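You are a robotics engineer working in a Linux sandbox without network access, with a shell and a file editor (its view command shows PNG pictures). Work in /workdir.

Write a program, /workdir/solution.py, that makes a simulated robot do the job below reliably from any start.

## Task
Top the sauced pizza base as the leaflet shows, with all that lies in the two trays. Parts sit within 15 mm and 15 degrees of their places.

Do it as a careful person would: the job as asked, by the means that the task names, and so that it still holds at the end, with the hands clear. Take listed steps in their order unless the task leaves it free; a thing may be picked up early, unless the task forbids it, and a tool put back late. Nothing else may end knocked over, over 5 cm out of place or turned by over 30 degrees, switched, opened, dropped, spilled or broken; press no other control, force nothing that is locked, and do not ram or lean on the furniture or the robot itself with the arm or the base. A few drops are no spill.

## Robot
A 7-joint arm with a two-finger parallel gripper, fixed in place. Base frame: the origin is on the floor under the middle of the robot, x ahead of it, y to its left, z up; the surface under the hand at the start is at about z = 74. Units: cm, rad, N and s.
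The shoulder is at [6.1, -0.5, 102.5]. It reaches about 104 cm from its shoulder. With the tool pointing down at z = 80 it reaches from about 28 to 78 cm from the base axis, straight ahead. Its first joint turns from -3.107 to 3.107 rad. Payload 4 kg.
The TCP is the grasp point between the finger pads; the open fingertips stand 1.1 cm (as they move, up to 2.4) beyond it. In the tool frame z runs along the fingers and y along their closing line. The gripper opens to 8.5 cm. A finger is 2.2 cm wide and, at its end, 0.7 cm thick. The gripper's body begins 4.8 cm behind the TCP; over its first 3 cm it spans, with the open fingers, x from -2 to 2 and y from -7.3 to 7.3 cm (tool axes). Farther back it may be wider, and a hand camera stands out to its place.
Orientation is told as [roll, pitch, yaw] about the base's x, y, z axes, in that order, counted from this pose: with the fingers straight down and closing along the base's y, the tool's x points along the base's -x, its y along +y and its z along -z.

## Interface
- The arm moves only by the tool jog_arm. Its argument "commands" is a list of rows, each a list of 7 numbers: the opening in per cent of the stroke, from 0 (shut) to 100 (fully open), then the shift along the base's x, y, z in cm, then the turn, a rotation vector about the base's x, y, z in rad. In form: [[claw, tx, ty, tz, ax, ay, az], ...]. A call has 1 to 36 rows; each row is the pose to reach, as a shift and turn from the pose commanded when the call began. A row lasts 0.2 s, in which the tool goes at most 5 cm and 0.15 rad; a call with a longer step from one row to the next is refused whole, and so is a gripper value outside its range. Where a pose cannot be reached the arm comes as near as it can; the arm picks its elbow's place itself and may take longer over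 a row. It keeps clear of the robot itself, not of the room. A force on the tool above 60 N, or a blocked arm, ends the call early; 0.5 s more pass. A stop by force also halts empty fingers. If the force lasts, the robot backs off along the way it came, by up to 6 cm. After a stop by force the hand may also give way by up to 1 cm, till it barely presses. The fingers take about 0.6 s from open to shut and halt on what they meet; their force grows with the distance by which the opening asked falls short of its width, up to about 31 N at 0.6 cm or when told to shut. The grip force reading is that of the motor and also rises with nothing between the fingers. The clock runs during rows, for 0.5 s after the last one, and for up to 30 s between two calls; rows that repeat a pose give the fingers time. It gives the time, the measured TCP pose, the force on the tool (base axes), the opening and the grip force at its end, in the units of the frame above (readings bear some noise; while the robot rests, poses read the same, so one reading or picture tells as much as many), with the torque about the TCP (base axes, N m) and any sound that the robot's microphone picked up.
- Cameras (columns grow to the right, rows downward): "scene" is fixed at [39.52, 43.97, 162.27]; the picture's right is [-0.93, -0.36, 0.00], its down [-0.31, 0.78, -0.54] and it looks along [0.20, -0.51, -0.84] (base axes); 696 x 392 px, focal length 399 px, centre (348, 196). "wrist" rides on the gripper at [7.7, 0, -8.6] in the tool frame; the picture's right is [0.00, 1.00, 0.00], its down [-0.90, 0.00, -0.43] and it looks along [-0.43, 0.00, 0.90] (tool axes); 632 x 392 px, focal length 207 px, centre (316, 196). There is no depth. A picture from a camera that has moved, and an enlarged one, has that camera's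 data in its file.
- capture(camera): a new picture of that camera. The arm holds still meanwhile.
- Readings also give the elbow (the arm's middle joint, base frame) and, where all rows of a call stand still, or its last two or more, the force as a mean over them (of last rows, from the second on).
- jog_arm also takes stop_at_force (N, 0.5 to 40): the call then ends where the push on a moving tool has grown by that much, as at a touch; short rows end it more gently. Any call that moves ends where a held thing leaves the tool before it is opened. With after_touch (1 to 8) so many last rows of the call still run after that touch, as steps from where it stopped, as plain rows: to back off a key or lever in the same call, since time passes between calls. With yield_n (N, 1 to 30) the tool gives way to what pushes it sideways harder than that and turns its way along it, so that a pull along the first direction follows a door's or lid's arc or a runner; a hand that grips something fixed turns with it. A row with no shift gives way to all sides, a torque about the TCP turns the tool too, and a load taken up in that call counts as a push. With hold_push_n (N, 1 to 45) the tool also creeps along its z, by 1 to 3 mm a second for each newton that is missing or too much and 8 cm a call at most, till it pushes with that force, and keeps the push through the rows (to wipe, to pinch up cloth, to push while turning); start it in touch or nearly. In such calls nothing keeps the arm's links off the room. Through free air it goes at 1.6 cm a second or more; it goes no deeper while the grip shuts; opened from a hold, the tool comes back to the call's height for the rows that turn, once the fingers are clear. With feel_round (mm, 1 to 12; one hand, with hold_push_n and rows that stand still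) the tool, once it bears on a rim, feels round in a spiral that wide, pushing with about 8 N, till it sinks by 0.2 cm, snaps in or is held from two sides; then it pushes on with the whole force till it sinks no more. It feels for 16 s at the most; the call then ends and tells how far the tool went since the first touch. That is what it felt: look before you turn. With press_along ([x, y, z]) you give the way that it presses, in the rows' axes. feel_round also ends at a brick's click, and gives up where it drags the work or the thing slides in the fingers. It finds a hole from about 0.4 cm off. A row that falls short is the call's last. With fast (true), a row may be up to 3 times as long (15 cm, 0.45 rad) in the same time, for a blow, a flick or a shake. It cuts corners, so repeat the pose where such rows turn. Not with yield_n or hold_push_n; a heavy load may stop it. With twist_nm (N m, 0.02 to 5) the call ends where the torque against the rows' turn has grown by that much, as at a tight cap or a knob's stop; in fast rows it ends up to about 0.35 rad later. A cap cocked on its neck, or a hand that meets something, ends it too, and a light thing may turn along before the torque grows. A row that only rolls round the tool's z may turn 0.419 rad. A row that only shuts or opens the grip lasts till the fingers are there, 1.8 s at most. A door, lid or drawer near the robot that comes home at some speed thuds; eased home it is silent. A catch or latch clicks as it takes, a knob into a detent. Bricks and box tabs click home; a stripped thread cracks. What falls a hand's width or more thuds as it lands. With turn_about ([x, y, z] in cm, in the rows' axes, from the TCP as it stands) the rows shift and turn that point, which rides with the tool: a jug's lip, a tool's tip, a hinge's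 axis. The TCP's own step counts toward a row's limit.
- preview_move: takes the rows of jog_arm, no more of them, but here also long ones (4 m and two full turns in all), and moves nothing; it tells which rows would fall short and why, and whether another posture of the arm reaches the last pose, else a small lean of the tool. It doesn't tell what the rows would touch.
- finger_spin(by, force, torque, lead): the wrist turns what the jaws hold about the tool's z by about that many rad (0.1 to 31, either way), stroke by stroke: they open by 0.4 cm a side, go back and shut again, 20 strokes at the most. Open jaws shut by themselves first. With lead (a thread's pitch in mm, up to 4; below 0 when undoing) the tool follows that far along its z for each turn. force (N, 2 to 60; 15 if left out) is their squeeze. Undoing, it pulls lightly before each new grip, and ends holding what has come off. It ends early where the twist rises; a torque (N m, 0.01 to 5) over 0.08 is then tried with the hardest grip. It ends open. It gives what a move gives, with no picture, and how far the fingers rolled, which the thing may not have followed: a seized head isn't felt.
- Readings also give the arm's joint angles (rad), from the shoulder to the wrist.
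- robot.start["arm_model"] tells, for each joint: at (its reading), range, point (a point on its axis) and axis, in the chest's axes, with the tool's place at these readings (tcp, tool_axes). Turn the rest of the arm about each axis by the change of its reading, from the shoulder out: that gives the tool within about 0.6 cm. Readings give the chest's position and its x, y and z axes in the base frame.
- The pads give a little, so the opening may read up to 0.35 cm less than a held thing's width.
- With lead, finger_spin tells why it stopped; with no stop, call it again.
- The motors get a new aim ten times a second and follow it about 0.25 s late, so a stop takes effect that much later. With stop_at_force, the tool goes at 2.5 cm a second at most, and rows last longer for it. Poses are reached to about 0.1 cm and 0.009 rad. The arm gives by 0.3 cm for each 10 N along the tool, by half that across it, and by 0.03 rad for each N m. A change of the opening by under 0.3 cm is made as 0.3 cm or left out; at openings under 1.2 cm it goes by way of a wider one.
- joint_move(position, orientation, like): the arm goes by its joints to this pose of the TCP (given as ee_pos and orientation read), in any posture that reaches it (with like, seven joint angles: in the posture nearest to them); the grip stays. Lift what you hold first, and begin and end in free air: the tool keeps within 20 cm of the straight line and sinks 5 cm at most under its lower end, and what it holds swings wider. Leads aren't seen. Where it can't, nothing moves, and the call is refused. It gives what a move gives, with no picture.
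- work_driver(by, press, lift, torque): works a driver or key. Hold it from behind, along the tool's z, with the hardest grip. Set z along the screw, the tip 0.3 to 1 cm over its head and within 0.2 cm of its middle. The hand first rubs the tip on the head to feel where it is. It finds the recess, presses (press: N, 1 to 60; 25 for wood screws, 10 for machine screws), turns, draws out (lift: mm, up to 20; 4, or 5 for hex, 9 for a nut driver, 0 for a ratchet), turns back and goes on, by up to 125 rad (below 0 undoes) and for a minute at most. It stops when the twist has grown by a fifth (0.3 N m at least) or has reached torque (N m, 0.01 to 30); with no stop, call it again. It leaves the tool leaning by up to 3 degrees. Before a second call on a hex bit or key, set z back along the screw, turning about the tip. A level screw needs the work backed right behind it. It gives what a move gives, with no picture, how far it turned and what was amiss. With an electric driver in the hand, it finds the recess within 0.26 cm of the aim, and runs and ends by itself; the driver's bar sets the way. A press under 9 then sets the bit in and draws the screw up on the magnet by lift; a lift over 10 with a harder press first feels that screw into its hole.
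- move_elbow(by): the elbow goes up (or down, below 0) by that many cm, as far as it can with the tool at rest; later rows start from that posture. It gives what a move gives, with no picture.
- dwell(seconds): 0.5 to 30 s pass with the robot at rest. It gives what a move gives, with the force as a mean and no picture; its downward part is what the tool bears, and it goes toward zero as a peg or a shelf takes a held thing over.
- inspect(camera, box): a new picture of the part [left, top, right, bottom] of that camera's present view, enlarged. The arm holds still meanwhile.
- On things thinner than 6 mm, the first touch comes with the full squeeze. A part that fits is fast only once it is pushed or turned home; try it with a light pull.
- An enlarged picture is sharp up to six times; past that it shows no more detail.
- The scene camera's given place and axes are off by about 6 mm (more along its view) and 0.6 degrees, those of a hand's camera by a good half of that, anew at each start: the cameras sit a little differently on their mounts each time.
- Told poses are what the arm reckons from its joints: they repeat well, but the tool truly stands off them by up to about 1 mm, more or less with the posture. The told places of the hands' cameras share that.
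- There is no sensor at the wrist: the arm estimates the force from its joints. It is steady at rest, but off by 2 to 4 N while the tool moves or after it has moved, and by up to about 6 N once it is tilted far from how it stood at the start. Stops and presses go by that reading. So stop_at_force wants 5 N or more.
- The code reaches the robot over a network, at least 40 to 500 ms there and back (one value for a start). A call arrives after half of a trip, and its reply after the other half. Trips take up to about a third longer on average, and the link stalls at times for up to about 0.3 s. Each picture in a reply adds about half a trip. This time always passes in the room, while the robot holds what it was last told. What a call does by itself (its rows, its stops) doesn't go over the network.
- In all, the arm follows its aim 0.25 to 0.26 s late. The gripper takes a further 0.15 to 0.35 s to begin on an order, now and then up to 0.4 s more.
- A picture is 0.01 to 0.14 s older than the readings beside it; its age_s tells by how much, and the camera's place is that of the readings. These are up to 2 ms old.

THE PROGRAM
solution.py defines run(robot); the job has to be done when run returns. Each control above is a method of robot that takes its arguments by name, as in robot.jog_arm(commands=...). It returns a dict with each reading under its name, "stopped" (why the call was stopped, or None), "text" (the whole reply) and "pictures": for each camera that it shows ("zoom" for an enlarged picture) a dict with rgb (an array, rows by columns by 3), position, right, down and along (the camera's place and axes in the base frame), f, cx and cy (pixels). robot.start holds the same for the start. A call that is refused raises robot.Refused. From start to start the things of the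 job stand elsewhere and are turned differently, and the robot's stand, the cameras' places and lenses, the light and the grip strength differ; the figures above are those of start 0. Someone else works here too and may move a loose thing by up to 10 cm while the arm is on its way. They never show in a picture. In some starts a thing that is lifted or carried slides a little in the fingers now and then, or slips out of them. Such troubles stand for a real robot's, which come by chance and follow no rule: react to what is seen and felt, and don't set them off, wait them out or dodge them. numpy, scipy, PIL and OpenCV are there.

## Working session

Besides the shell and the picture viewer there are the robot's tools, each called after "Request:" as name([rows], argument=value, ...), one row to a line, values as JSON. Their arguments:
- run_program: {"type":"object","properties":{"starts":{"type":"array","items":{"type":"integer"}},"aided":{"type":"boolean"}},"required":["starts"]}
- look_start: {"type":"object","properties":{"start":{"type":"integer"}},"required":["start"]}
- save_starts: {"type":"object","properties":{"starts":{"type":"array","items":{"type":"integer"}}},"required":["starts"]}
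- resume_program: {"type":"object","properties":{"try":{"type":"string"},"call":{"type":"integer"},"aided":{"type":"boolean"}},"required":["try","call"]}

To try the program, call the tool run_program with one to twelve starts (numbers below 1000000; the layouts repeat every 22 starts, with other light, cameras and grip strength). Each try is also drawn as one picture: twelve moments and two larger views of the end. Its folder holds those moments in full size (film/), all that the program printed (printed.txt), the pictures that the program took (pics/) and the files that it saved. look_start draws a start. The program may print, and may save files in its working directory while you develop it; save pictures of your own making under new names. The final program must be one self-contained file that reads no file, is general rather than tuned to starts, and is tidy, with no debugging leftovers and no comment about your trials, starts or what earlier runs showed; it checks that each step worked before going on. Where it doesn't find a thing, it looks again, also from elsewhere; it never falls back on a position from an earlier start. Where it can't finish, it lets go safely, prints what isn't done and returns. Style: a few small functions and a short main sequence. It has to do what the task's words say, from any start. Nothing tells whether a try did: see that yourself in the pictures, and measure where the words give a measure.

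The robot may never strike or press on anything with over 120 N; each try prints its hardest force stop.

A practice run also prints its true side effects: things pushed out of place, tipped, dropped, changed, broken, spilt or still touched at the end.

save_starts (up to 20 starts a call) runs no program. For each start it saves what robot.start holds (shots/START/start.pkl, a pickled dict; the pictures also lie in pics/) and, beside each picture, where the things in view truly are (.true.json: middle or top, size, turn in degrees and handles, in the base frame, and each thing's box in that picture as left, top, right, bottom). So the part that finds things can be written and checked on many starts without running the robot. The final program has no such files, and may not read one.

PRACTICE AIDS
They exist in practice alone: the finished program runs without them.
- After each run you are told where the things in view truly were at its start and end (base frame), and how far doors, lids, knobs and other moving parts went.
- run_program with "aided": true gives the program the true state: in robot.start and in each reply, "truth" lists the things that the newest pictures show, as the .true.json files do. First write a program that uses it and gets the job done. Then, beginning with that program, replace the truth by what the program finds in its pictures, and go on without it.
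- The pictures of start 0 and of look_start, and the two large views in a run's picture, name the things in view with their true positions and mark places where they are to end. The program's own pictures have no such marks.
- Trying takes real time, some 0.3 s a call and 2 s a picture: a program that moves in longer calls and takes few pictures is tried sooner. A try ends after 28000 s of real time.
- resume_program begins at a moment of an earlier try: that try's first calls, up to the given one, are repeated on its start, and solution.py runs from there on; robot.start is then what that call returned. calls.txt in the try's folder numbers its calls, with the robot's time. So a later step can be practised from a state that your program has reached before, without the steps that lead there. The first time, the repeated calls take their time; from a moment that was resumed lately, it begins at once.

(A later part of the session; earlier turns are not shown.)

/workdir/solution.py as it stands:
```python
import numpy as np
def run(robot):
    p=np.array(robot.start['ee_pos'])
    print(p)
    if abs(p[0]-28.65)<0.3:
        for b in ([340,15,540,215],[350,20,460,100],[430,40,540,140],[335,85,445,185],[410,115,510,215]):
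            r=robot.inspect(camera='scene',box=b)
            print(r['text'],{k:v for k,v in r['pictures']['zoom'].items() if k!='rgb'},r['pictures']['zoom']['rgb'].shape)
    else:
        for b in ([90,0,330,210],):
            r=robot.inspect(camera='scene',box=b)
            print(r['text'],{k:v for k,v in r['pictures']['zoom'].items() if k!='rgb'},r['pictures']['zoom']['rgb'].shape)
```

Request:
run_program(starts=[1,4])

```text
start 1: the program ran to its end; ended at 0 s after 5 calls; force stops 0; side effects: none; picture: runs/003_start1/film.png
truly, at the start (base frame, cm): thick tomato slice middle [49.6, 33.2, 76.3], turned -90.0 degrees; thick tomato slice middle [49.6, 41.8, 76.3], turned -67.0 degrees; thick tomato slice middle [58.0, 33.2, 76.3], turned -44.0 degrees; thick tomato slice middle [58.0, 41.8, 76.3], turned -21.0 degrees; thick tomato slice middle [66.4, 33.2, 76.3], turned 2.0 degrees; mozzarella slice middle [50.0, -9.1, 76.4], turned -90.0 degrees; mozzarella slice middle [50.0, -15.5, 76.4], turned -90.0 degrees; mozzarella slice middle [50.0, -21.9, 76.4], turned -90.0 degrees; mozzarella slice middle [58.0, -9.1, 76.4], turned -90.0 degrees; mozzarella slice middle [58.0, -15.5, 76.4], turned -90.0 degrees; sausage ball middle [58.0, -21.9, 77.1], turned -90.0 degrees; sausage ball middle [66.0, -9.1, 77.1], turned -20.0 degrees; sausage ball middle [66.0, -15.5, 77.1], turned 50.0 degrees; sausage ball middle [66.0, -21.9, 77.1], turned 120.0 degrees; olive half middle [66.4, 41.8, 76.4], turned -90.0 degrees; topping tray middle [58.0, 37.5, 76.0], turned -90.0 degrees
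truly, at the end (base frame, cm): thick tomato slice middle [49.6, 33.2, 76.3], turned -90.0 degrees; thick tomato slice middle [49.6, 41.8, 76.3], turned -67.0 degrees; thick tomato slice middle [58.0, 33.2, 76.3], turned -44.0 degrees; thick tomato slice middle [58.0, 41.8, 76.3], turned -21.0 degrees; thick tomato slice middle [66.4, 33.2, 76.3], turned 2.0 degrees; mozzarella slice middle [50.0, -9.1, 76.4], turned -90.0 degrees; mozzarella slice middle [50.0, -15.5, 76.4], turned -90.0 degrees; mozzarella slice middle [50.0, -21.9, 76.4], turned -90.0 degrees; mozzarella slice middle [58.0, -9.1, 76.4], turned -90.0 degrees; mozzarella slice middle [58.0, -15.5, 76.4], turned -90.0 degrees; sausage ball middle [58.0, -21.9, 77.1], turned -90.0 degrees; sausage ball middle [66.0, -9.1, 77.1], turned -20.0 degrees; sausage ball middle [66.0, -15.5, 77.1], turned 50.0 degrees; sausage ball middle [66.0, -21.9, 77.1], turned 120.0 degrees; olive half middle [66.4, 41.8, 76.4], turned -90.0 degrees; topping tray middle [58.0, 37.5, 76.0], turned -90.0 degrees
[ 28.65  35.95 108.27]
1.96 times; it has an f, cx and cy of its own {'position': array([  1.76, -43.8 , 136.34]), 'right': array([ 0.7351, -0.678 ,  0.    ]), 'down': array([-0.3802, -0.4122, -0.828 ]), 'along': array([ 0.5614,  0.6086, -0.5608]), 'f': 974.0, 'cx': 167.7, 'cy': 354.8, 'age_s': 0.045} (392, 696, 3)
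4.90 times; it has an f, cx and cy of its own {'position': array([  1.76, -43.8 , 136.34]), 'right': array([ 0.7351, -0.678 ,  0.    ]), 'down': array([-0.3802, -0.4122, -0.828 ]), 'along': array([ 0.5614,  0.6086, -0.5608]), 'f': 2435.1, 'cx': 68.7, 'cy': 862.4, 'age_s': 0.023} (392, 696, 3)
3.92 times; it has an f, cx and cy of its own {'position': array([  1.76, -43.8 , 136.34]), 'right': array([ 0.7351, -0.678 ,  0.    ]), 'down': array([-0.3802, -0.4122, -0.828 ]), 'along': array([ 0.5614,  0.6086, -0.5608]), 'f': 1948.1, 'cx': -189.0, 'cy': 611.5, 'age_s': 0.046} (392, 696, 3)
3.92 times; it has an f, cx and cy of its own {'position': array([  1.76, -43.8 , 136.34]), 'right': array([ 0.7351, -0.678 ,  0.    ]), 'down': array([-0.3802, -0.4122, -0.828 ]), 'along': array([ 0.5614,  0.6086, -0.5608]), 'f': 1948.1, 'cx': 183.4, 'cy': 435.1, 'age_s': 0.037} (392, 696, 3)
3.92 times; it has an f, cx and cy of its own {'position': array([  1.76, -43.8 , 136.34]), 'right': array([ 0.7351, -0.678 ,  0.    ]), 'down': array([-0.3802, -0.4122, -0.828 ]), 'along': array([ 0.5614,  0.6086, -0.5608]), 'f': 1948.1, 'cx': -91.0, 'cy': 317.5, 'age_s': 0.037} (392, 696, 3)

start 4: the program ran to its end; ended at 0 s after 1 calls; force stops 0; side effects: none; picture: runs/003_start4/film.png
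truly, at the start (base frame, cm): thick tomato slice middle [54.6, 18.2, 76.3], turned -90.0 degrees; thick tomato slice middle [54.6, 26.8, 76.3], turned -67.0 degrees; thick tomato slice middle [63.0, 18.2, 76.3], turned -44.0 degrees; thick tomato slice middle [63.0, 26.8, 76.3], turned -21.0 degrees; thick tomato slice middle [71.4, 18.2, 76.3], turned 2.0 degrees; mozzarella slice middle [55.0, -24.1, 76.4], turned -90.0 degrees; mozzarella slice middle [55.0, -30.5, 76.4], turned -90.0 degrees; mozzarella slice middle [55.0, -36.9, 76.4], turned -90.0 degrees; mozzarella slice middle [63.0, -24.1, 76.4], turned -90.0 degrees; mozzarella slice middle [63.0, -30.5, 76.4], turned -90.0 degrees; sausage ball middle [63.0, -36.9, 77.1], turned -90.0 degrees; sausage ball middle [71.0, -24.1, 77.1], turned -20.0 degrees; sausage ball middle [71.0, -30.5, 77.1], turned 50.0 degrees; sausage ball middle [71.0, -36.9, 77.1], turned 120.0 degrees; olive half middle [71.4, 26.8, 76.4], turned -90.0 degrees; topping tray middle [63.0, -30.5, 76.0], turned -90.0 degrees
truly, at the end (base frame, cm): thick tomato slice middle [54.6, 18.2, 76.3], turned -90.0 degrees; thick tomato slice middle [54.6, 26.8, 76.3], turned -67.0 degrees; thick tomato slice middle [63.0, 18.2, 76.3], turned -44.0 degrees; thick tomato slice middle [63.0, 26.8, 76.3], turned -21.0 degrees; thick tomato slice middle [71.4, 18.2, 76.3], turned 2.0 degrees; mozzarella slice middle [55.0, -24.1, 76.4], turned -90.0 degrees; mozzarella slice middle [55.0, -30.5, 76.4], turned -90.0 degrees; mozzarella slice middle [55.0, -36.9, 76.4], turned -90.0 degrees; mozzarella slice middle [63.0, -24.1, 76.4], turned -90.0 degrees; mozzarella slice middle [63.0, -30.5, 76.4], turned -90.0 degrees; sausage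 ball middle [63.0, -36.9, 77.1], turned -90.0 degrees; sausage ball middle [71.0, -24.1, 77.1], turned -20.0 degrees; sausage ball middle [71.0, -30.5, 77.1], turned 50.0 degrees; sausage ball middle [71.0, -36.9, 77.1], turned 120.0 degrees; olive half middle [71.4, 26.8, 76.4], turned -90.0 degrees; topping tray middle [63.0, -30.5, 76.0], turned -90.0 degrees
[ 34.14 -39.52  99.67]
1.87 times; it has an f, cx and cy of its own {'position': array([ 18.28,  26.94, 164.34]), 'right': array([-0.6769, -0.7361,  0.    ]), 'down': array([-0.62  ,  0.5701, -0.5391]), 'along': array([ 0.3968, -0.3649, -0.8422]), 'f': 877.2, 'cx': 605.6, 'cy': 365.9, 'age_s': 0.02} (392, 696, 3)
```

```bash
cd /workdir; ls runs/003_start1 runs/003_start1/pics; cat runs/003_start1/calls.txt; python3 -c "
import cv2,glob,numpy as np
f=sorted(glob.glob('runs/003_start1/pics/*zoom*.png'))+sorted(glob.glob('runs/003_start4/pics/*zoom*.png'))
print(f)
i=[cv2.imread(x) for x in f]
cv2.imwrite('dev/z.png',np.vstack([np.hstack(i[k*2:k*2+2]) for k in range(3)]))
"
```

```text
runs/003_start1:
calls.txt
film
film.png
pics
printed.txt
solution.py

runs/003_start1/pics:
000_scene.json
000_scene.png
000_wrist.json
000_wrist.png
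001_zoom.json
001_zoom.png
002_zoom.json
002_zoom.png
003_zoom.json
003_zoom.png
004_zoom.json
004_zoom.png
005_zoom.json
005_zoom.png
1 0.0 s inspect
2 0.1 s inspect
3 0.2 s inspect
4 0.3 s inspect
5 0.4 s inspect
['runs/003_start1/pics/001_zoom.png', 'runs/003_start1/pics/002_zoom.png', 'runs/003_start1/pics/003_zoom.png', 'runs/003_start1/pics/004_zoom.png', 'runs/003_start1/pics/005_zoom.png', 'runs/003_start4/pics/001_zoom.png']
```

View /workdir/dev/z.png

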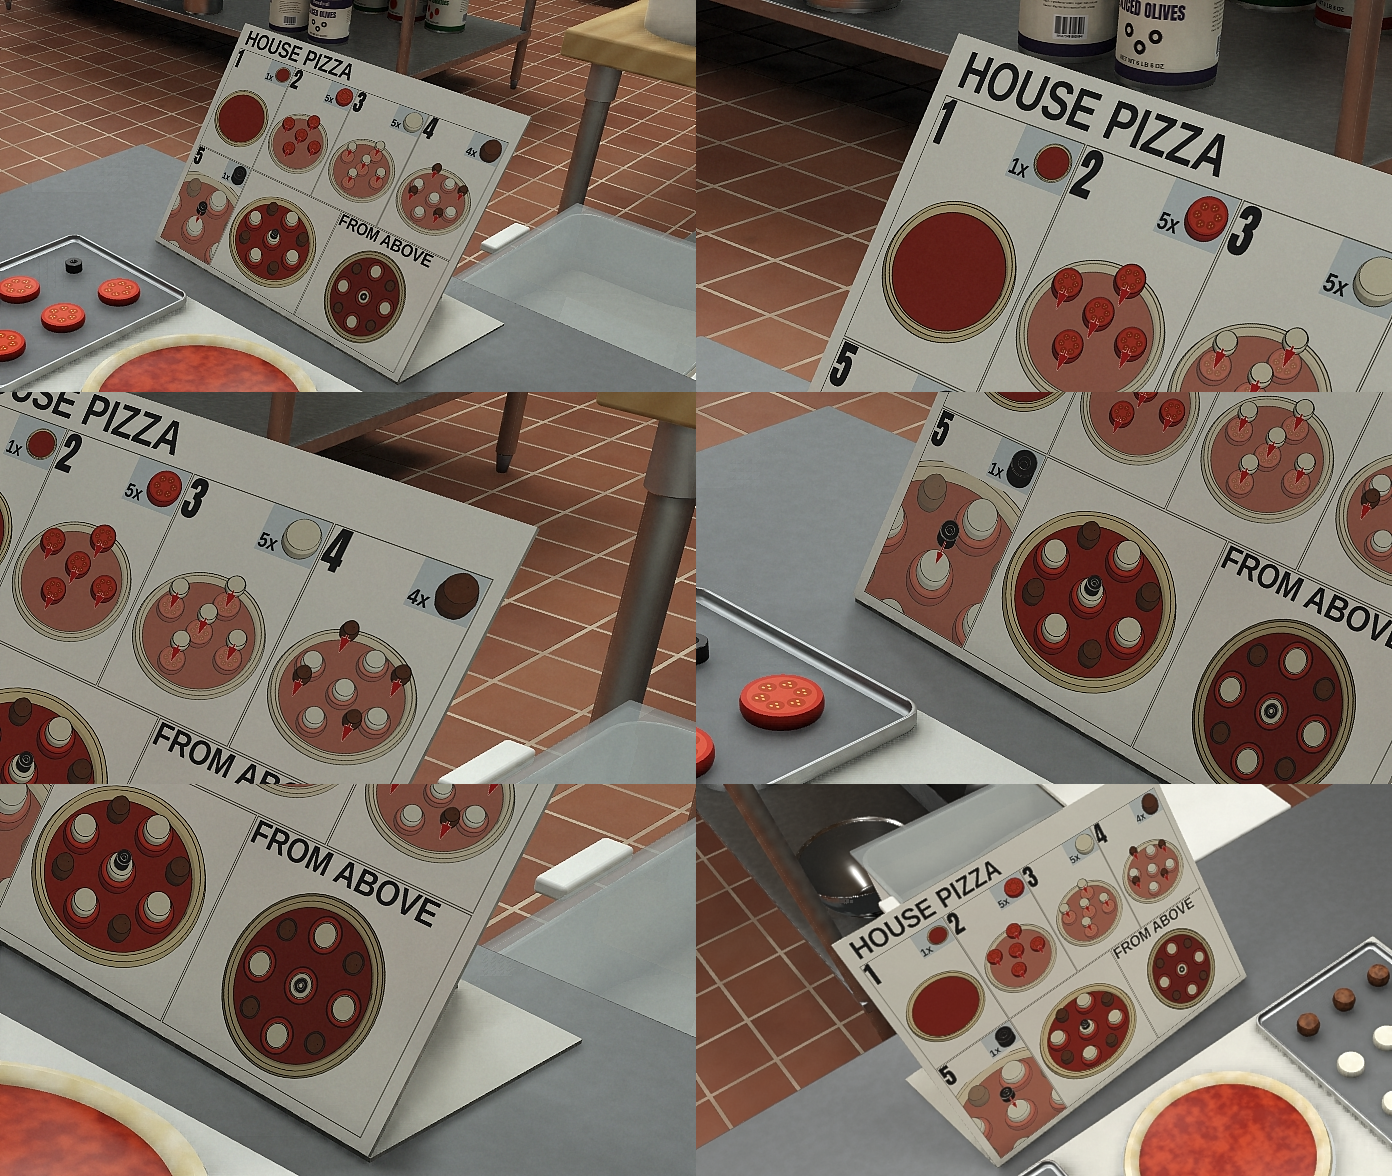

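```bash
cd /workdir; cat > dev/rect.py <<'E'
import cv2,numpy as np,json
from scipy.optimize import least_squares
im=cv2.imread('runs/003_start1/pics/001_zoom.png'); c=json.load(open('runs/003_start1/pics/001_zoom.json'))
def ray(c,u,v): return np.array(c['along'])+np.array(c['right'])*(u-c['cx'])/c['f']+np.array(c['down'])*(v-c['cy'])/c['f']
px=[(242,23),(531,117),(399,381),(155,240)]
P=np.array(c['position'])
for z in (74,74.3,74.6):
  for u,v in px[2:]:
    d=ray(c,u,v); print(P+d*(z-P[2])/d[2])
def corners(p):
    x,y,yaw,tilt,w,h=p
    r=np.array([np.sin(yaw),-np.cos(yaw),0]); b=np.array([np.cos(yaw),np.sin(yaw),0])
    up=b*np.sin(tilt)+np.array([0,0,np.cos(tilt)])
    o=np.array([x,y,74.2])
    return [o-r*w/2+up*h,o+r*w/2+up*h,o+r*w/2,o-r*w/2],o,r,up
def proj(c,X):
    d=np.array(X)-c['position']; return np.stack([c['cx']+c['f']*(d@c['right'])/(d@c['along']),c['cy']+c['f']*(d@c['down'])/(d@c['along'])],-1)
s=least_squares(lambda p:(proj(c,corners(p)[0])-px).ravel(),[78,11,0,.4,36,26]); print(s.x,s.fun)
_,o,r,up=corners(s.x); w,h=s.x[4:]
S=40
a,b=np.meshgrid(np.arange(-w/2,w/2,1/S),np.arange(h,0,-1/S))
X=o+a[...,None]*r+b[...,None]*up
out=np.zeros(a.shape+(3,),np.uint8)
for k in (1,2,3,4,5):
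    im=cv2.imread(f'runs/003_start1/pics/00{k}_zoom.png'); c=json.load(open(f'runs/003_start1/pics/00{k}_zoom.json'))
    uv=proj(c,X).astype(np.float32)
    m=(uv[...,0]>1)&(uv[...,0]<694)&(uv[...,1]>1)&(uv[...,1]<390)
    out[m]=cv2.remap(im,uv[...,0]-.5,uv[...,1]-.5,cv2.INTER_CUBIC)[m]
cv2.imwrite('dev/leaf.png',cv2.convertScaleAbs(out,alpha=1.6))
E
python3 dev/rect.py
```

```text
[79.35349238  2.86946253 74.        ]
[82.05592736 45.83560386 74.        ]
[78.9800877   2.64487417 74.3       ]
[81.6695177 45.4042487 74.3      ]
[78.60668302  2.4202858  74.6       ]
[81.28310804 44.97289353 74.6       ]
[ 8.04719465e+01  2.41882582e+01 -6.67680314e-02  5.10568937e-01
  4.33088367e+01  3.04956989e+01] [ 0.60996437  0.78415642 -0.71670174 -0.77948644  0.65834663  0.84802672
 -0.50531163 -0.84378184]
```

View /workdir/dev/leaf.png

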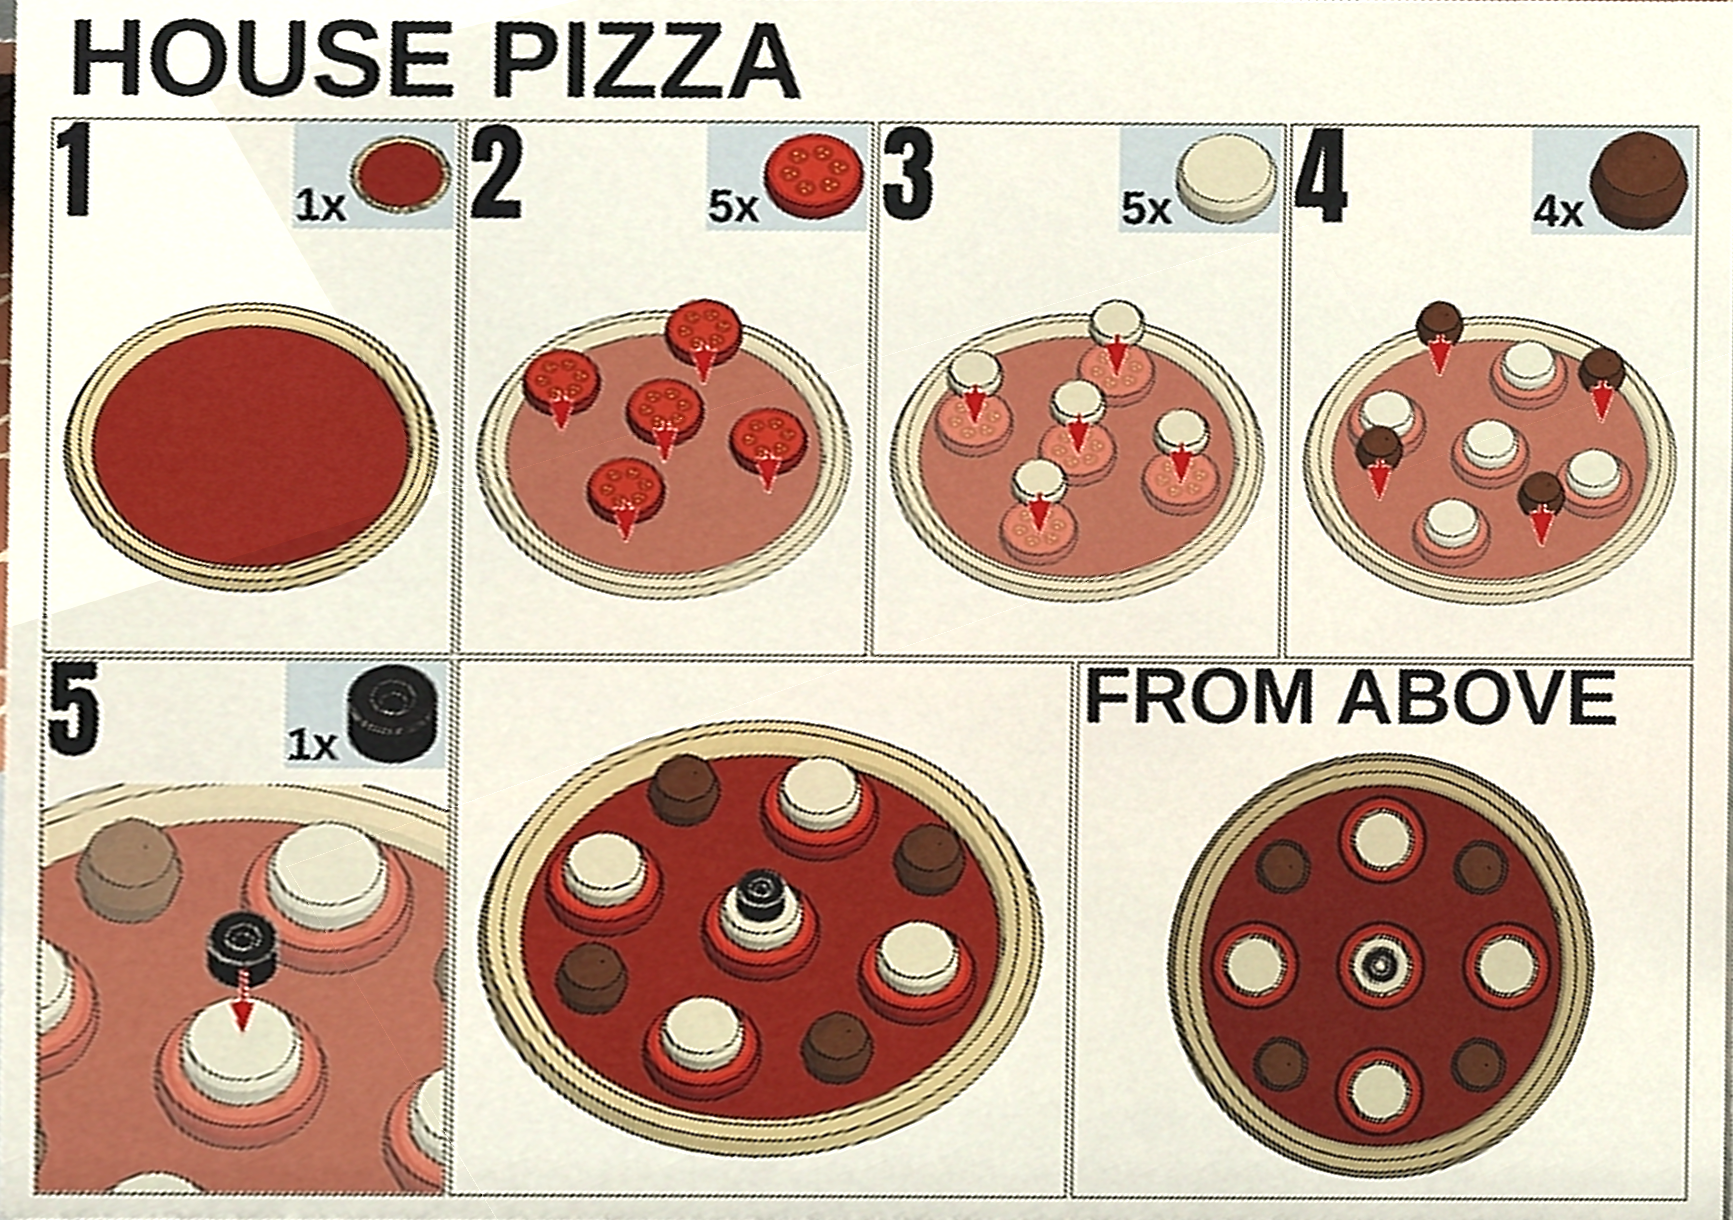

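```bash
cd /workdir; cat > dev/lib.py <<'E'
import numpy as np, pickle
from scipy.spatial.transform import Rotation as Rot
class A:
    def __init__(s,robot):
        s.r=robot; s.last=robot.start; s.w=8.5
    @property
    def p(s): return np.array(s.last['ee_pos'])
    def jog(s,rows,**k):
        s.last=s.r.jog_arm(commands=[[float(v) for v in r] for r in rows],**k); return s.last
    def go(s,p=None,yaw=None,w=None,step=4.0,hold=0,**k):
        if w is not None: s.w=w
        d=np.zeros(3) if p is None else np.array(p)-s.p
        R=Rot.from_euler('xyz',s.last['orientation'])
        y0=s.last['orientation'][2]
        dy=0 if yaw is None else (yaw-y0+np.pi)%(2*np.pi)-np.pi
        j7=s.last['joint angles'][6]
        if abs(j7+dy)>3.0: dy-=2*np.pi*np.sign(dy)
        fix=(Rot.from_euler('z',y0)*R.inv()).as_rotvec()
        n=int(max(1,np.ceil(np.linalg.norm(d)/step),np.ceil(abs(dy)/0.14)))
        rows=[[s.w/8.5*100,*(d*t),*(Rot.from_euler('z',dy*t)*Rot.from_rotvec(fix*t)).as_rotvec()] for t in np.arange(1,n+1)/n]
        rows+=[rows[-1]]*hold
        return s.jog(rows,**k)
    def grip(s,w,n=2):
        s.w=w; return s.jog([[w/8.5*100,0,0,0,0,0,0]]*n)
    def show(s,tag=''):
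        l=s.last; print(tag,'t',l['time_s'],l['ee_pos'],l['orientation'],'F',l['force'],'w',l['gripper_width'],'g',l['grasp_force'],'stop',l['stopped'])
E
cat dev/lib.py > solution.py; cat >> solution.py <<'E'
def run(robot):
    a=A(robot)
    a.go([50,-4,105],np.pi); print(a.last['text'],a.last['pictures'].keys())
    a.go([58,-4,115],np.pi); a.show(); robot.capture(camera='wrist')
    a.go([42,10,80],np.pi)
    for w in (8.5,7,6,5,4,3,2,0):
        a.go([42,10,77.2],np.pi); a.grip(w,3); a.show()
        a.go([42,10,74.5],np.pi,step=0.15,stop_at_force=5); a.show('touch %.1f'%w)
        r=robot.dwell(seconds=0.5); print(r['force'],r['ee_pos'])
    print(a.last['text'])
    a.go([42,10,86],np.pi)
    for nm,x,y,ws,z in (('tom',54.6,18.2,(6.2,5.4,5.1,4.8,4.5,4.2),78.1),('moz',55,-24.1,(4.7,3.9,3.6,3.3,3.0,2.7),78.4),('sau',63,-36.9,(4.2,3.3,3.0,2.7,2.4,2.1),78.9),('oli',71.4,26.8,(3.2,2.4,2.1,1.8,1.5),78.5)):
        a.go([x,y,86],np.pi,w=ws[0]); a.show(nm); robot.capture(camera='wrist')
        a.go([x,y,z],np.pi,step=1.5); a.show()
        for w in ws[1:]:
            a.grip(w); a.show(str(w))
        robot.capture(camera='wrist')
        a.grip(ws[0]); a.go([x,y,86],np.pi); robot.capture(camera='wrist')
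E
```

```text
(no output)
```

Request:
run_program(starts=[0])

```text
start 0: the program ran to its end; ended at 151 s after 84 calls; force stops 0; side effects: pz tomato broken; picture: runs/004_start0/film.png
truly, at the start (base frame, cm): thick tomato slice middle [54.6, 18.2, 76.3], turned -90.0 degrees; thick tomato slice middle [54.6, 26.8, 76.3], turned -67.0 degrees; thick tomato slice middle [63.0, 18.2, 76.3], turned -44.0 degrees; thick tomato slice middle [63.0, 26.8, 76.3], turned -21.0 degrees; thick tomato slice middle [71.4, 18.2, 76.3], turned 2.0 degrees; mozzarella slice middle [55.0, -24.1, 76.4], turned -90.0 degrees; mozzarella slice middle [55.0, -30.5, 76.4], turned -90.0 degrees; mozzarella slice middle [55.0, -36.9, 76.4], turned -90.0 degrees; mozzarella slice middle [63.0, -24.1, 76.4], turned -90.0 degrees; mozzarella slice middle [63.0, -30.5, 76.4], turned -90.0 degrees; sausage ball middle [63.0, -36.9, 77.1], turned -90.0 degrees; sausage ball middle [71.0, -24.1, 77.1], turned -20.0 degrees; sausage ball middle [71.0, -30.5, 77.1], turned 50.0 degrees; sausage ball middle [71.0, -36.9, 77.1], turned 120.0 degrees; olive half middle [71.4, 26.8, 76.4], turned -90.0 degrees; sauced pizza base middle [63.0, -4.0, 76.5], turned -90.0 degrees
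truly, at the end (base frame, cm): thick tomato slice middle [54.6, 18.2, 76.3], turned -90.0 degrees; thick tomato slice middle [54.6, 26.8, 76.3], turned -67.0 degrees; thick tomato slice middle [63.0, 18.2, 76.3], turned -44.0 degrees; thick tomato slice middle [63.0, 26.8, 76.3], turned -21.0 degrees; thick tomato slice middle [71.4, 18.2, 76.3], turned 2.0 degrees; mozzarella slice middle [55.0, -24.0, 76.4], turned -90.0 degrees; mozzarella slice middle [55.0, -30.5, 76.4], turned -90.0 degrees; mozzarella slice middle [55.0, -36.9, 76.4], turned -90.0 degrees; mozzarella slice middle [63.0, -24.1, 76.4], turned -90.0 degrees; mozzarella slice middle [63.0, -30.5, 76.4], turned -90.0 degrees; sausage ball middle [63.0, -36.9, 77.1], turned -90.0 degrees; sausage ball middle [71.0, -24.1, 77.1], turned -20.0 degrees; sausage ball middle [71.0, -30.5, 77.1], turned 50.0 degrees; sausage ball middle [71.0, -36.9, 77.1], turned 120.0 degrees; olive half middle [67.8, 30.8, 76.4], turned -88.0 degrees; topping tray middle [63.0, 22.5, 76.0], turned -90.0 degrees
 [54.6, 18.18, 78.14] [0.002, 0.004, 3.141] F [-0.3, -1.5, 0.4] w 5.12 g 0.1 stop None
4.8 t 84.7 [54.6, 18.18, 78.17] [0.002, 0.004, 3.141] F [-0.2, -1.5, 1.2] w 4.84 g 1.0 stop None
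4.5 t 86.9 [54.6, 18.18, 78.14] [0.002, 0.004, 3.14] F [-0.1, -0.9, 0.8] w 4.6 g 0.8 stop stopped in row 2: the held thing left the tool; the commanded pose is now the measured one
4.2 t 89.2 [54.6, 18.19, 78.09] [0.0, 0.005, 3.14] F [-0.7, 0.2, 1.0] w 4.28 g 2.7 stop stopped in row 2: the held thing left the tool; the commanded pose is now the measured one
moz t 97.0 [55.02, -24.12, 85.93] [-0.004, -0.002, -3.142] F [-0.5, 0.3, 0.9] w 4.76 g 0.1 stop None
 t 100.0 [55.04, -24.08, 78.46] [0.0, -0.002, -3.142] F [0.8, -0.5, 0.5] w 4.76 g 0.1 stop None
3.9 t 101.7 [55.02, -24.07, 78.42] [0.0, -0.002, -3.142] F [0.6, -0.8, 0.3] w 3.96 g 0.1 stop None
3.6 t 103.2 [55.02, -24.07, 78.42] [0.0, -0.002, -3.142] F [0.8, -0.8, 0.1] w 3.68 g 0.1 stop None
3.3 t 104.6 [55.02, -24.07, 78.42] [0.0, -0.002, -3.142] F [0.8, -0.6, 0.3] w 3.4 g 3.3 stop None
3.0 t 106.7 [55.02, -24.07, 78.42] [0.0, -0.002, -3.142] F [0.8, -0.8, 0.3] w 3.28 g 8.8 stop None
2.7 t 109.0 [55.02, -24.07, 78.42] [0.0, -0.002, -3.142] F [0.9, -0.7, 0.0] w 3.04 g 12.3 stop None
sau t 115.7 [62.93, -36.92, 85.9] [-0.003, -0.002, 3.142] F [-0.9, 1.5, -0.3] w 4.24 g 0.1 stop None
 t 118.5 [63.1, -36.91, 78.91] [0.0, 0.0, -3.142] F [0.1, 0.2, 0.9] w 4.24 g 0.1 stop None
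3.3 t 120.3 [63.06, -36.89, 78.9] [0.0, 0.0, -3.142] F [0.1, -0.1, -0.2] w 3.36 g 0.1 stop None
3.0 t 121.7 [63.06, -36.9, 78.91] [0.0, 0.0, -3.142] F [0.3, -0.1, 0.0] w 3.04 g 0.1 stop None
2.7 t 123.1 [63.06, -36.89, 78.92] [0.0, 0.0, -3.142] F [0.1, 0.0, -0.2] w 2.8 g 5.4 stop None
2.4 t 124.8 [63.06, -36.89, 78.93] [0.0, 0.0, -3.142] F [-0.1, -0.2, 0.1] w 2.72 g 11.9 stop None
2.1 t 127.1 [63.06, -36.89, 78.94] [0.0, 0.0, 3.142] F [-0.1, -0.1, -0.5] w 2.6 g 18.5 stop None
oli t 136.2 [71.39, 26.77, 85.95] [0.005, 0.0, 3.14] F [-0.6, -0.7, 0.0] w 3.2 g 0.0 stop None
 t 139.0 [71.38, 26.86, 78.51] [0.002, 0.0, 3.142] F [-0.6, -0.3, -0.6] w 3.2 g 0.1 stop None
2.4 t 140.8 [71.39, 26.83, 78.5] [-0.004, -0.002, -3.142] F [-0.6, 0.5, -0.7] w 2.4 g 0.1 stop None
2.1 t 142.1 [71.39, 26.83, 78.5] [-0.004, -0.002, -3.142] F [-0.8, 0.1, -0.5] w 2.12 g 0.0 stop None
1.8 t 144.0 [71.39, 26.83, 78.5] [-0.004, -0.002, -3.142] F [-0.8, 0.2, -0.5] w 1.8 g 0.0 stop None
1.5 t 146.0 [71.39, 26.82, 78.5] [-0.004, -0.002, -3.142] F [-0.7, 0.4, -0.7] w 1.52 g 0.0 stop None
```

```bash
cd /workdir; head -70 runs/004_start0/printed.txt; ls runs/004_start0/pics | grep png | tr '\n' ' '
```

```text
time_s: 5.4
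ee_pos: [49.95, -3.96, 105.01]
orientation: [0.003, 0.002, -3.142]
force: [0.4, -2.2, -0.1]
wrist_torque: [0.42, 0.12, -0.04]
gripper_width: 8.52
grasp_force: 0.0
joint angles: [-0.035, 0.319, 0.079, 1.457, -0.021, 1.363, 0.113]
elbow: [19.3, -1.0, 142.39]
joints allow a turn about the tool's z of: [4.014, -3.142]
chest position: [0.0, 0.0, 102.47]
chest axes: [[1.0, 0.0, 0.0], [0.0, 1.0, 0.0], [0.0, 0.0, 1.0]] dict_keys([])
 t 7.1 [58.06, -4.07, 114.96] [-0.005, 0.0, 3.138] F [-0.8, -0.6, -0.9] w 8.52 g 0.0 stop None
 t 14.0 [41.95, 10.05, 77.26] [0.0, 0.004, 3.138] F [-0.5, -1.0, 1.0] w 8.52 g 0.1 stop None
touch 8.5 t 18.5 [42.04, 10.02, 75.07] [0.002, -0.003, -3.14] F [-0.5, 0.5, 1.3] w 8.52 g 0.2 stop stopped in row 17: the force on the tool changed by as much as was asked; the commanded pose now lies on the row's line, as far along as the tool got
[-0.6, 0.5, 1.5] [42.04, 10.02, 75.07]
 t 23.3 [41.95, 9.97, 77.16] [0.003, -0.003, -3.14] F [0.0, -0.7, -1.9] w 7.04 g 0.1 stop None
touch 7.0 t 26.8 [42.0, 10.01, 75.6] [0.0, 0.003, -3.14] F [-0.3, -0.4, 1.6] w 7.04 g 0.2 stop stopped in row 13: the force on the tool changed by as much as was asked; the commanded pose now lies on the row's line, as far along as the tool got
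[-0.4, -0.4, 1.4] [42.0, 10.01, 75.6]
 t 31.4 [42.03, 10.03, 77.19] [0.002, -0.001, 3.134] F [0.1, -1.5, -2.2] w 6.04 g 0.0 stop None
touch 6.0 t 34.6 [42.02, 9.98, 75.86] [0.002, -0.002, -3.14] F [0.7, -0.3, 1.9] w 6.04 g 0.2 stop stopped in row 11: the force on the tool changed by as much as was asked; the commanded pose now lies on the row's line, as far along as the tool got
[0.8, -0.3, 1.4] [42.03, 9.99, 75.86]
 t 39.3 [41.99, 9.97, 77.19] [0.0, 0.007, -3.14] F [-0.3, -1.1, -1.3] w 5.04 g 0.1 stop None
touch 5.0 t 42.1 [42.0, 9.97, 76.07] [0.002, -0.002, -3.14] F [-0.7, 0.0, 0.9] w 5.0 g 0.0 stop stopped in row 9: the force on the tool changed by as much as was asked; the commanded pose now lies on the row's line, as far along as the tool got
[-0.6, 0.0, 0.8] [42.0, 9.97, 76.08]
 t 47.1 [41.95, 10.05, 77.19] [-0.004, -0.002, 3.138] F [0.7, -0.5, 0.0] w 4.04 g 0.0 stop None
touch 4.0 t 49.9 [42.04, 10.0, 76.23] [-0.004, -0.002, 3.138] F [0.6, -0.6, 1.2] w 4.04 g 0.1 stop stopped in row 9: the force on the tool changed by as much as was asked; the commanded pose now lies on the row's line, as far along as the tool got
[0.5, -0.6, 1.2] [42.03, 9.99, 76.23]
 t 54.7 [41.96, 10.01, 77.19] [0.005, 0.0, -3.136] F [-0.7, 0.4, -1.5] w 3.04 g 0.1 stop None
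touch 3.0 t 57.2 [42.03, 10.01, 76.35] [0.005, 0.0, -3.136] F [-0.6, 0.2, 1.5] w 3.04 g 0.0 stop stopped in row 7: the force on the tool changed by as much as was asked; the commanded pose now lies on the row's line, as far along as the tool got
[-0.6, 0.0, 1.4] [42.04, 10.01, 76.35]
 t 62.0 [41.98, 10.04, 77.13] [-0.007, 0.005, 3.138] F [-0.4, -0.6, -1.6] w 2.04 g 0.2 stop None
touch 2.0 t 64.4 [41.95, 10.04, 76.41] [-0.005, 0.005, 3.138] F [0.0, 0.3, 1.5] w 2.04 g 0.1 stop stopped in row 7: the force on the tool changed by as much as was asked; the commanded pose now lies on the row's line, as far along as the tool got
[-0.2, 0.2, 1.4] [41.95, 10.04, 76.41]
 t 69.1 [41.95, 9.93, 77.22] [-0.004, -0.002, 3.138] F [0.1, 0.0, -0.9] w 0.0 g 23.3 stop None
touch 0.0 t 71.7 [42.08, 10.01, 76.36] [0.005, 0.0, -3.136] F [0.0, -0.9, 0.9] w 0.0 g 23.8 stop stopped in row 8: the force on the tool changed by as much as was asked; the commanded pose now lies on the row's line, as far along as the tool got
[0.4, -0.8, 0.6] [42.07, 10.02, 76.36]
time_s: 71.7
ee_pos: [42.08, 10.01, 76.36]
orientation: [0.005, 0.0, -3.136]
force: [0.0, -0.9, 0.9]
wrist_torque: [0.03, 0.06, 0.08]
gripper_width: 0.0
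grasp_force: 23.8
joint angles: [0.288, 0.639, 0.024, 2.1, -0.023, 0.405, -0.244]
elbow: [30.19, 6.61, 136.2]
joints allow a turn about the tool's z of: [3.84, -4.538]
chest position: [0.0, 0.0, 102.47]
chest axes: [[1.0, 0.0, 0.0], [0.0, 1.0, 0.0], [0.0, 0.0, 1.0]]
stopped in row 8: the force on the tool changed by as much as was asked; the commanded pose now lies on the row's line, as far along as the tool got
tom t 76.7 [54.6, 18.29, 85.91] [-0.001, -0.001, 3.141] F [-0.7, -2.3, 0.2] w 6.2 g 0.0 stop None
 t 79.6 [54.63, 18.14, 78.16] [-0.004, 0.002, 3.142] F [-0.7, -1.1, 0.4] w 6.2 g 0.0 stop None
5.4 t 81.3 [54.6, 18.17, 78.15] [0.002, 0.004, 3.141] F [-0.1, -1.5, 0.4] w 5.4 g 0.0 stop None
5.1 t 83.2 [54.6, 18.18, 78.14] [0.002, 0.004, 3.141] F [-0.3, -1.5, 0.4] w 5.12 g 0.1 stop None
4.8 t 84.7 [54.6, 18.18, 78.17] [0.002, 0.004, 3.141] F [-0.2, -1.5, 1.2] w 4.84 g 1.0 stop None
4.5 t 86.9 [54.6, 18.18, 78.14] [0.002, 0.004, 3.14] F [-0.1, -0.9, 0.8] w 4.6 g 0.8 stop stopped in row 2: the held thing left the tool; the commanded pose is now the measured one
4.2 t 89.2 [54.6, 18.19, 78.09] [0.0, 0.005, 3.14] F [-0.7, 0.2, 1.0] w 4.28 g 2.7 stop stopped in row 2: the held thing left the tool; the commanded pose is now the measured one
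moz t 97.0 [55.02, -24.12, 85.93] [-0.004, -0.002, -3.142] F [-0.5, 0.3, 0.9] w 4.76 g 0.1 stop None
 t 100.0 [55.04, -24.08, 78.46] [0.0, -0.002, -3.142] F [0.8, -0.5, 0.5] w 4.76 g 0.1 stop None
3.9 t 101.7 [55.02, -24.07, 78.42] [0.0, -0.002, -3.142] F [0.6, -0.8, 0.3] w 3.96 g 0.1 stop None
3.6 t 103.2 [55.02, -24.07, 78.42] [0.0, -0.002, -3.142] F [0.8, -0.8, 0.1] w 3.68 g 0.1 stop None
3.3 t 104.6 [55.02, -24.07, 78.42] [0.0, -0.002, -3.142] F [0.8, -0.6, 0.3] w 3.4 g 3.3 stop None
3.0 t 106.7 [55.02, -24.07, 78.42] [0.0, -0.002, -3.142] F [0.8, -0.8, 0.3] w 3.28 g 8.8 stop None
2.7 t 109.0 [55.02, -24.07, 78.42] [0.0, -0.002, -3.142] F [0.9, -0.7, 0.0] w 3.04 g 12.3 stop None
sau t 115.7 [62.93, -36.92, 85.9] [-0.003, -0.002, 3.142] F [-0.9, 1.5, -0.3] w 4.24 g 0.1 stop None
 t 118.5 [63.1, -36.91, 78.91] [0.0, 0.0, -3.142] F [0.1, 0.2, 0.9] w 4.24 g 0.1 stop None
3.3 t 120.3 [63.06, -36.89, 78.9] [0.0, 0.0, -3.142] F [0.1, -0.1, -0.2] w 3.36 g 0.1 stop None
3.0 t 121.7 [63.06, -36.9, 78.91] [0.0, 0.0, -3.142] F [0.3, -0.1, 0.0] w 3.04 g 0.1 stop None
2.7 t 123.1 [63.06, -36.89, 78.92] [0.0, 0.0, -3.142] F [0.1, 0.0, -0.2] w 2.8 g 5.4 stop None
2.4 t 124.8 [63.06, -36.89, 78.93] [0.0, 0.0, -3.142] F [-0.1, -0.2, 0.1] w 2.72 g 11.9 stop None
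000_scene.png 000_wrist.png 004_wrist.png 051_wrist.png 060_wrist.png 063_wrist.png 066_wrist.png 075_wrist.png 078_wrist.png 081_wrist.png 089_wrist.png 093_wrist.png 095_wrist.png 103_wrist.png 106_wrist.png 
```

View /workdir/runs/004_start0/film.png

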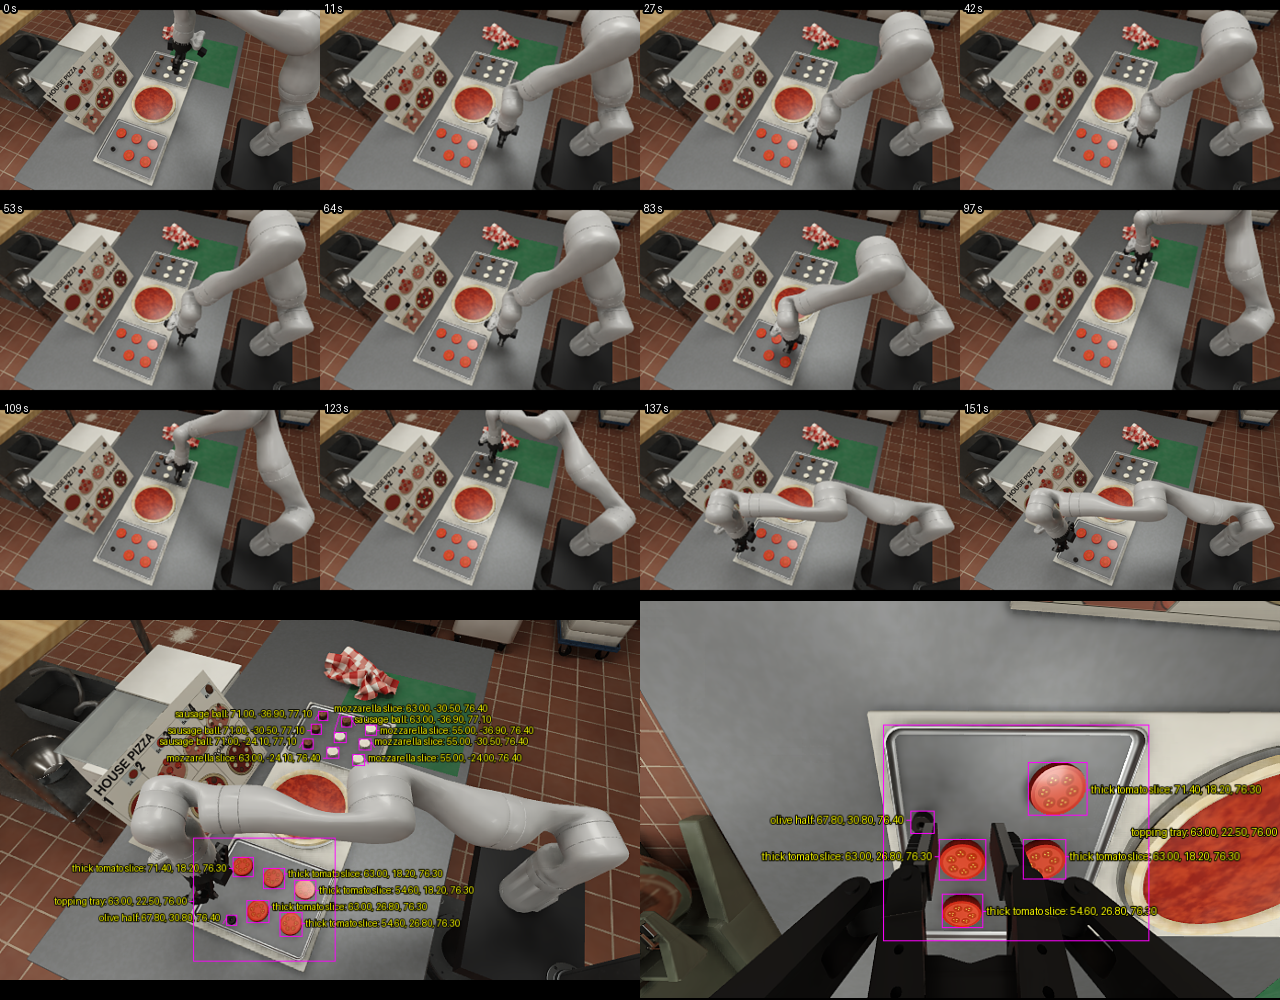

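```bash
cd /workdir; cat > dev/tile.py <<'E'
import cv2,sys,glob,numpy as np,os
out,cols=sys.argv[1],int(sys.argv[2]); f=sys.argv[3:]
ims=[]
for x in f:
    i=cv2.imread(x); i=cv2.resize(i,(632,392)) if i.shape[:2]!=(392,632) else i
    cv2.putText(i,os.path.basename(x)[:-4],(5,18),0,.6,(0,255,255),2); ims.append(i)
while len(ims)%cols: ims.append(ims[0]*0)
cv2.imwrite(out,np.vstack([np.hstack(ims[k:k+cols]) for k in range(0,len(ims),cols)]))
E
cd runs/004_start0/pics; python3 /workdir/dev/tile.py /workdir/dev/t.png 3 004_wrist.png 051_wrist.png 060_wrist.png 063_wrist.png 066_wrist.png 075_wrist.png 081_wrist.png 089_wrist.png 095_wrist.png
```

```text
(no output)
```

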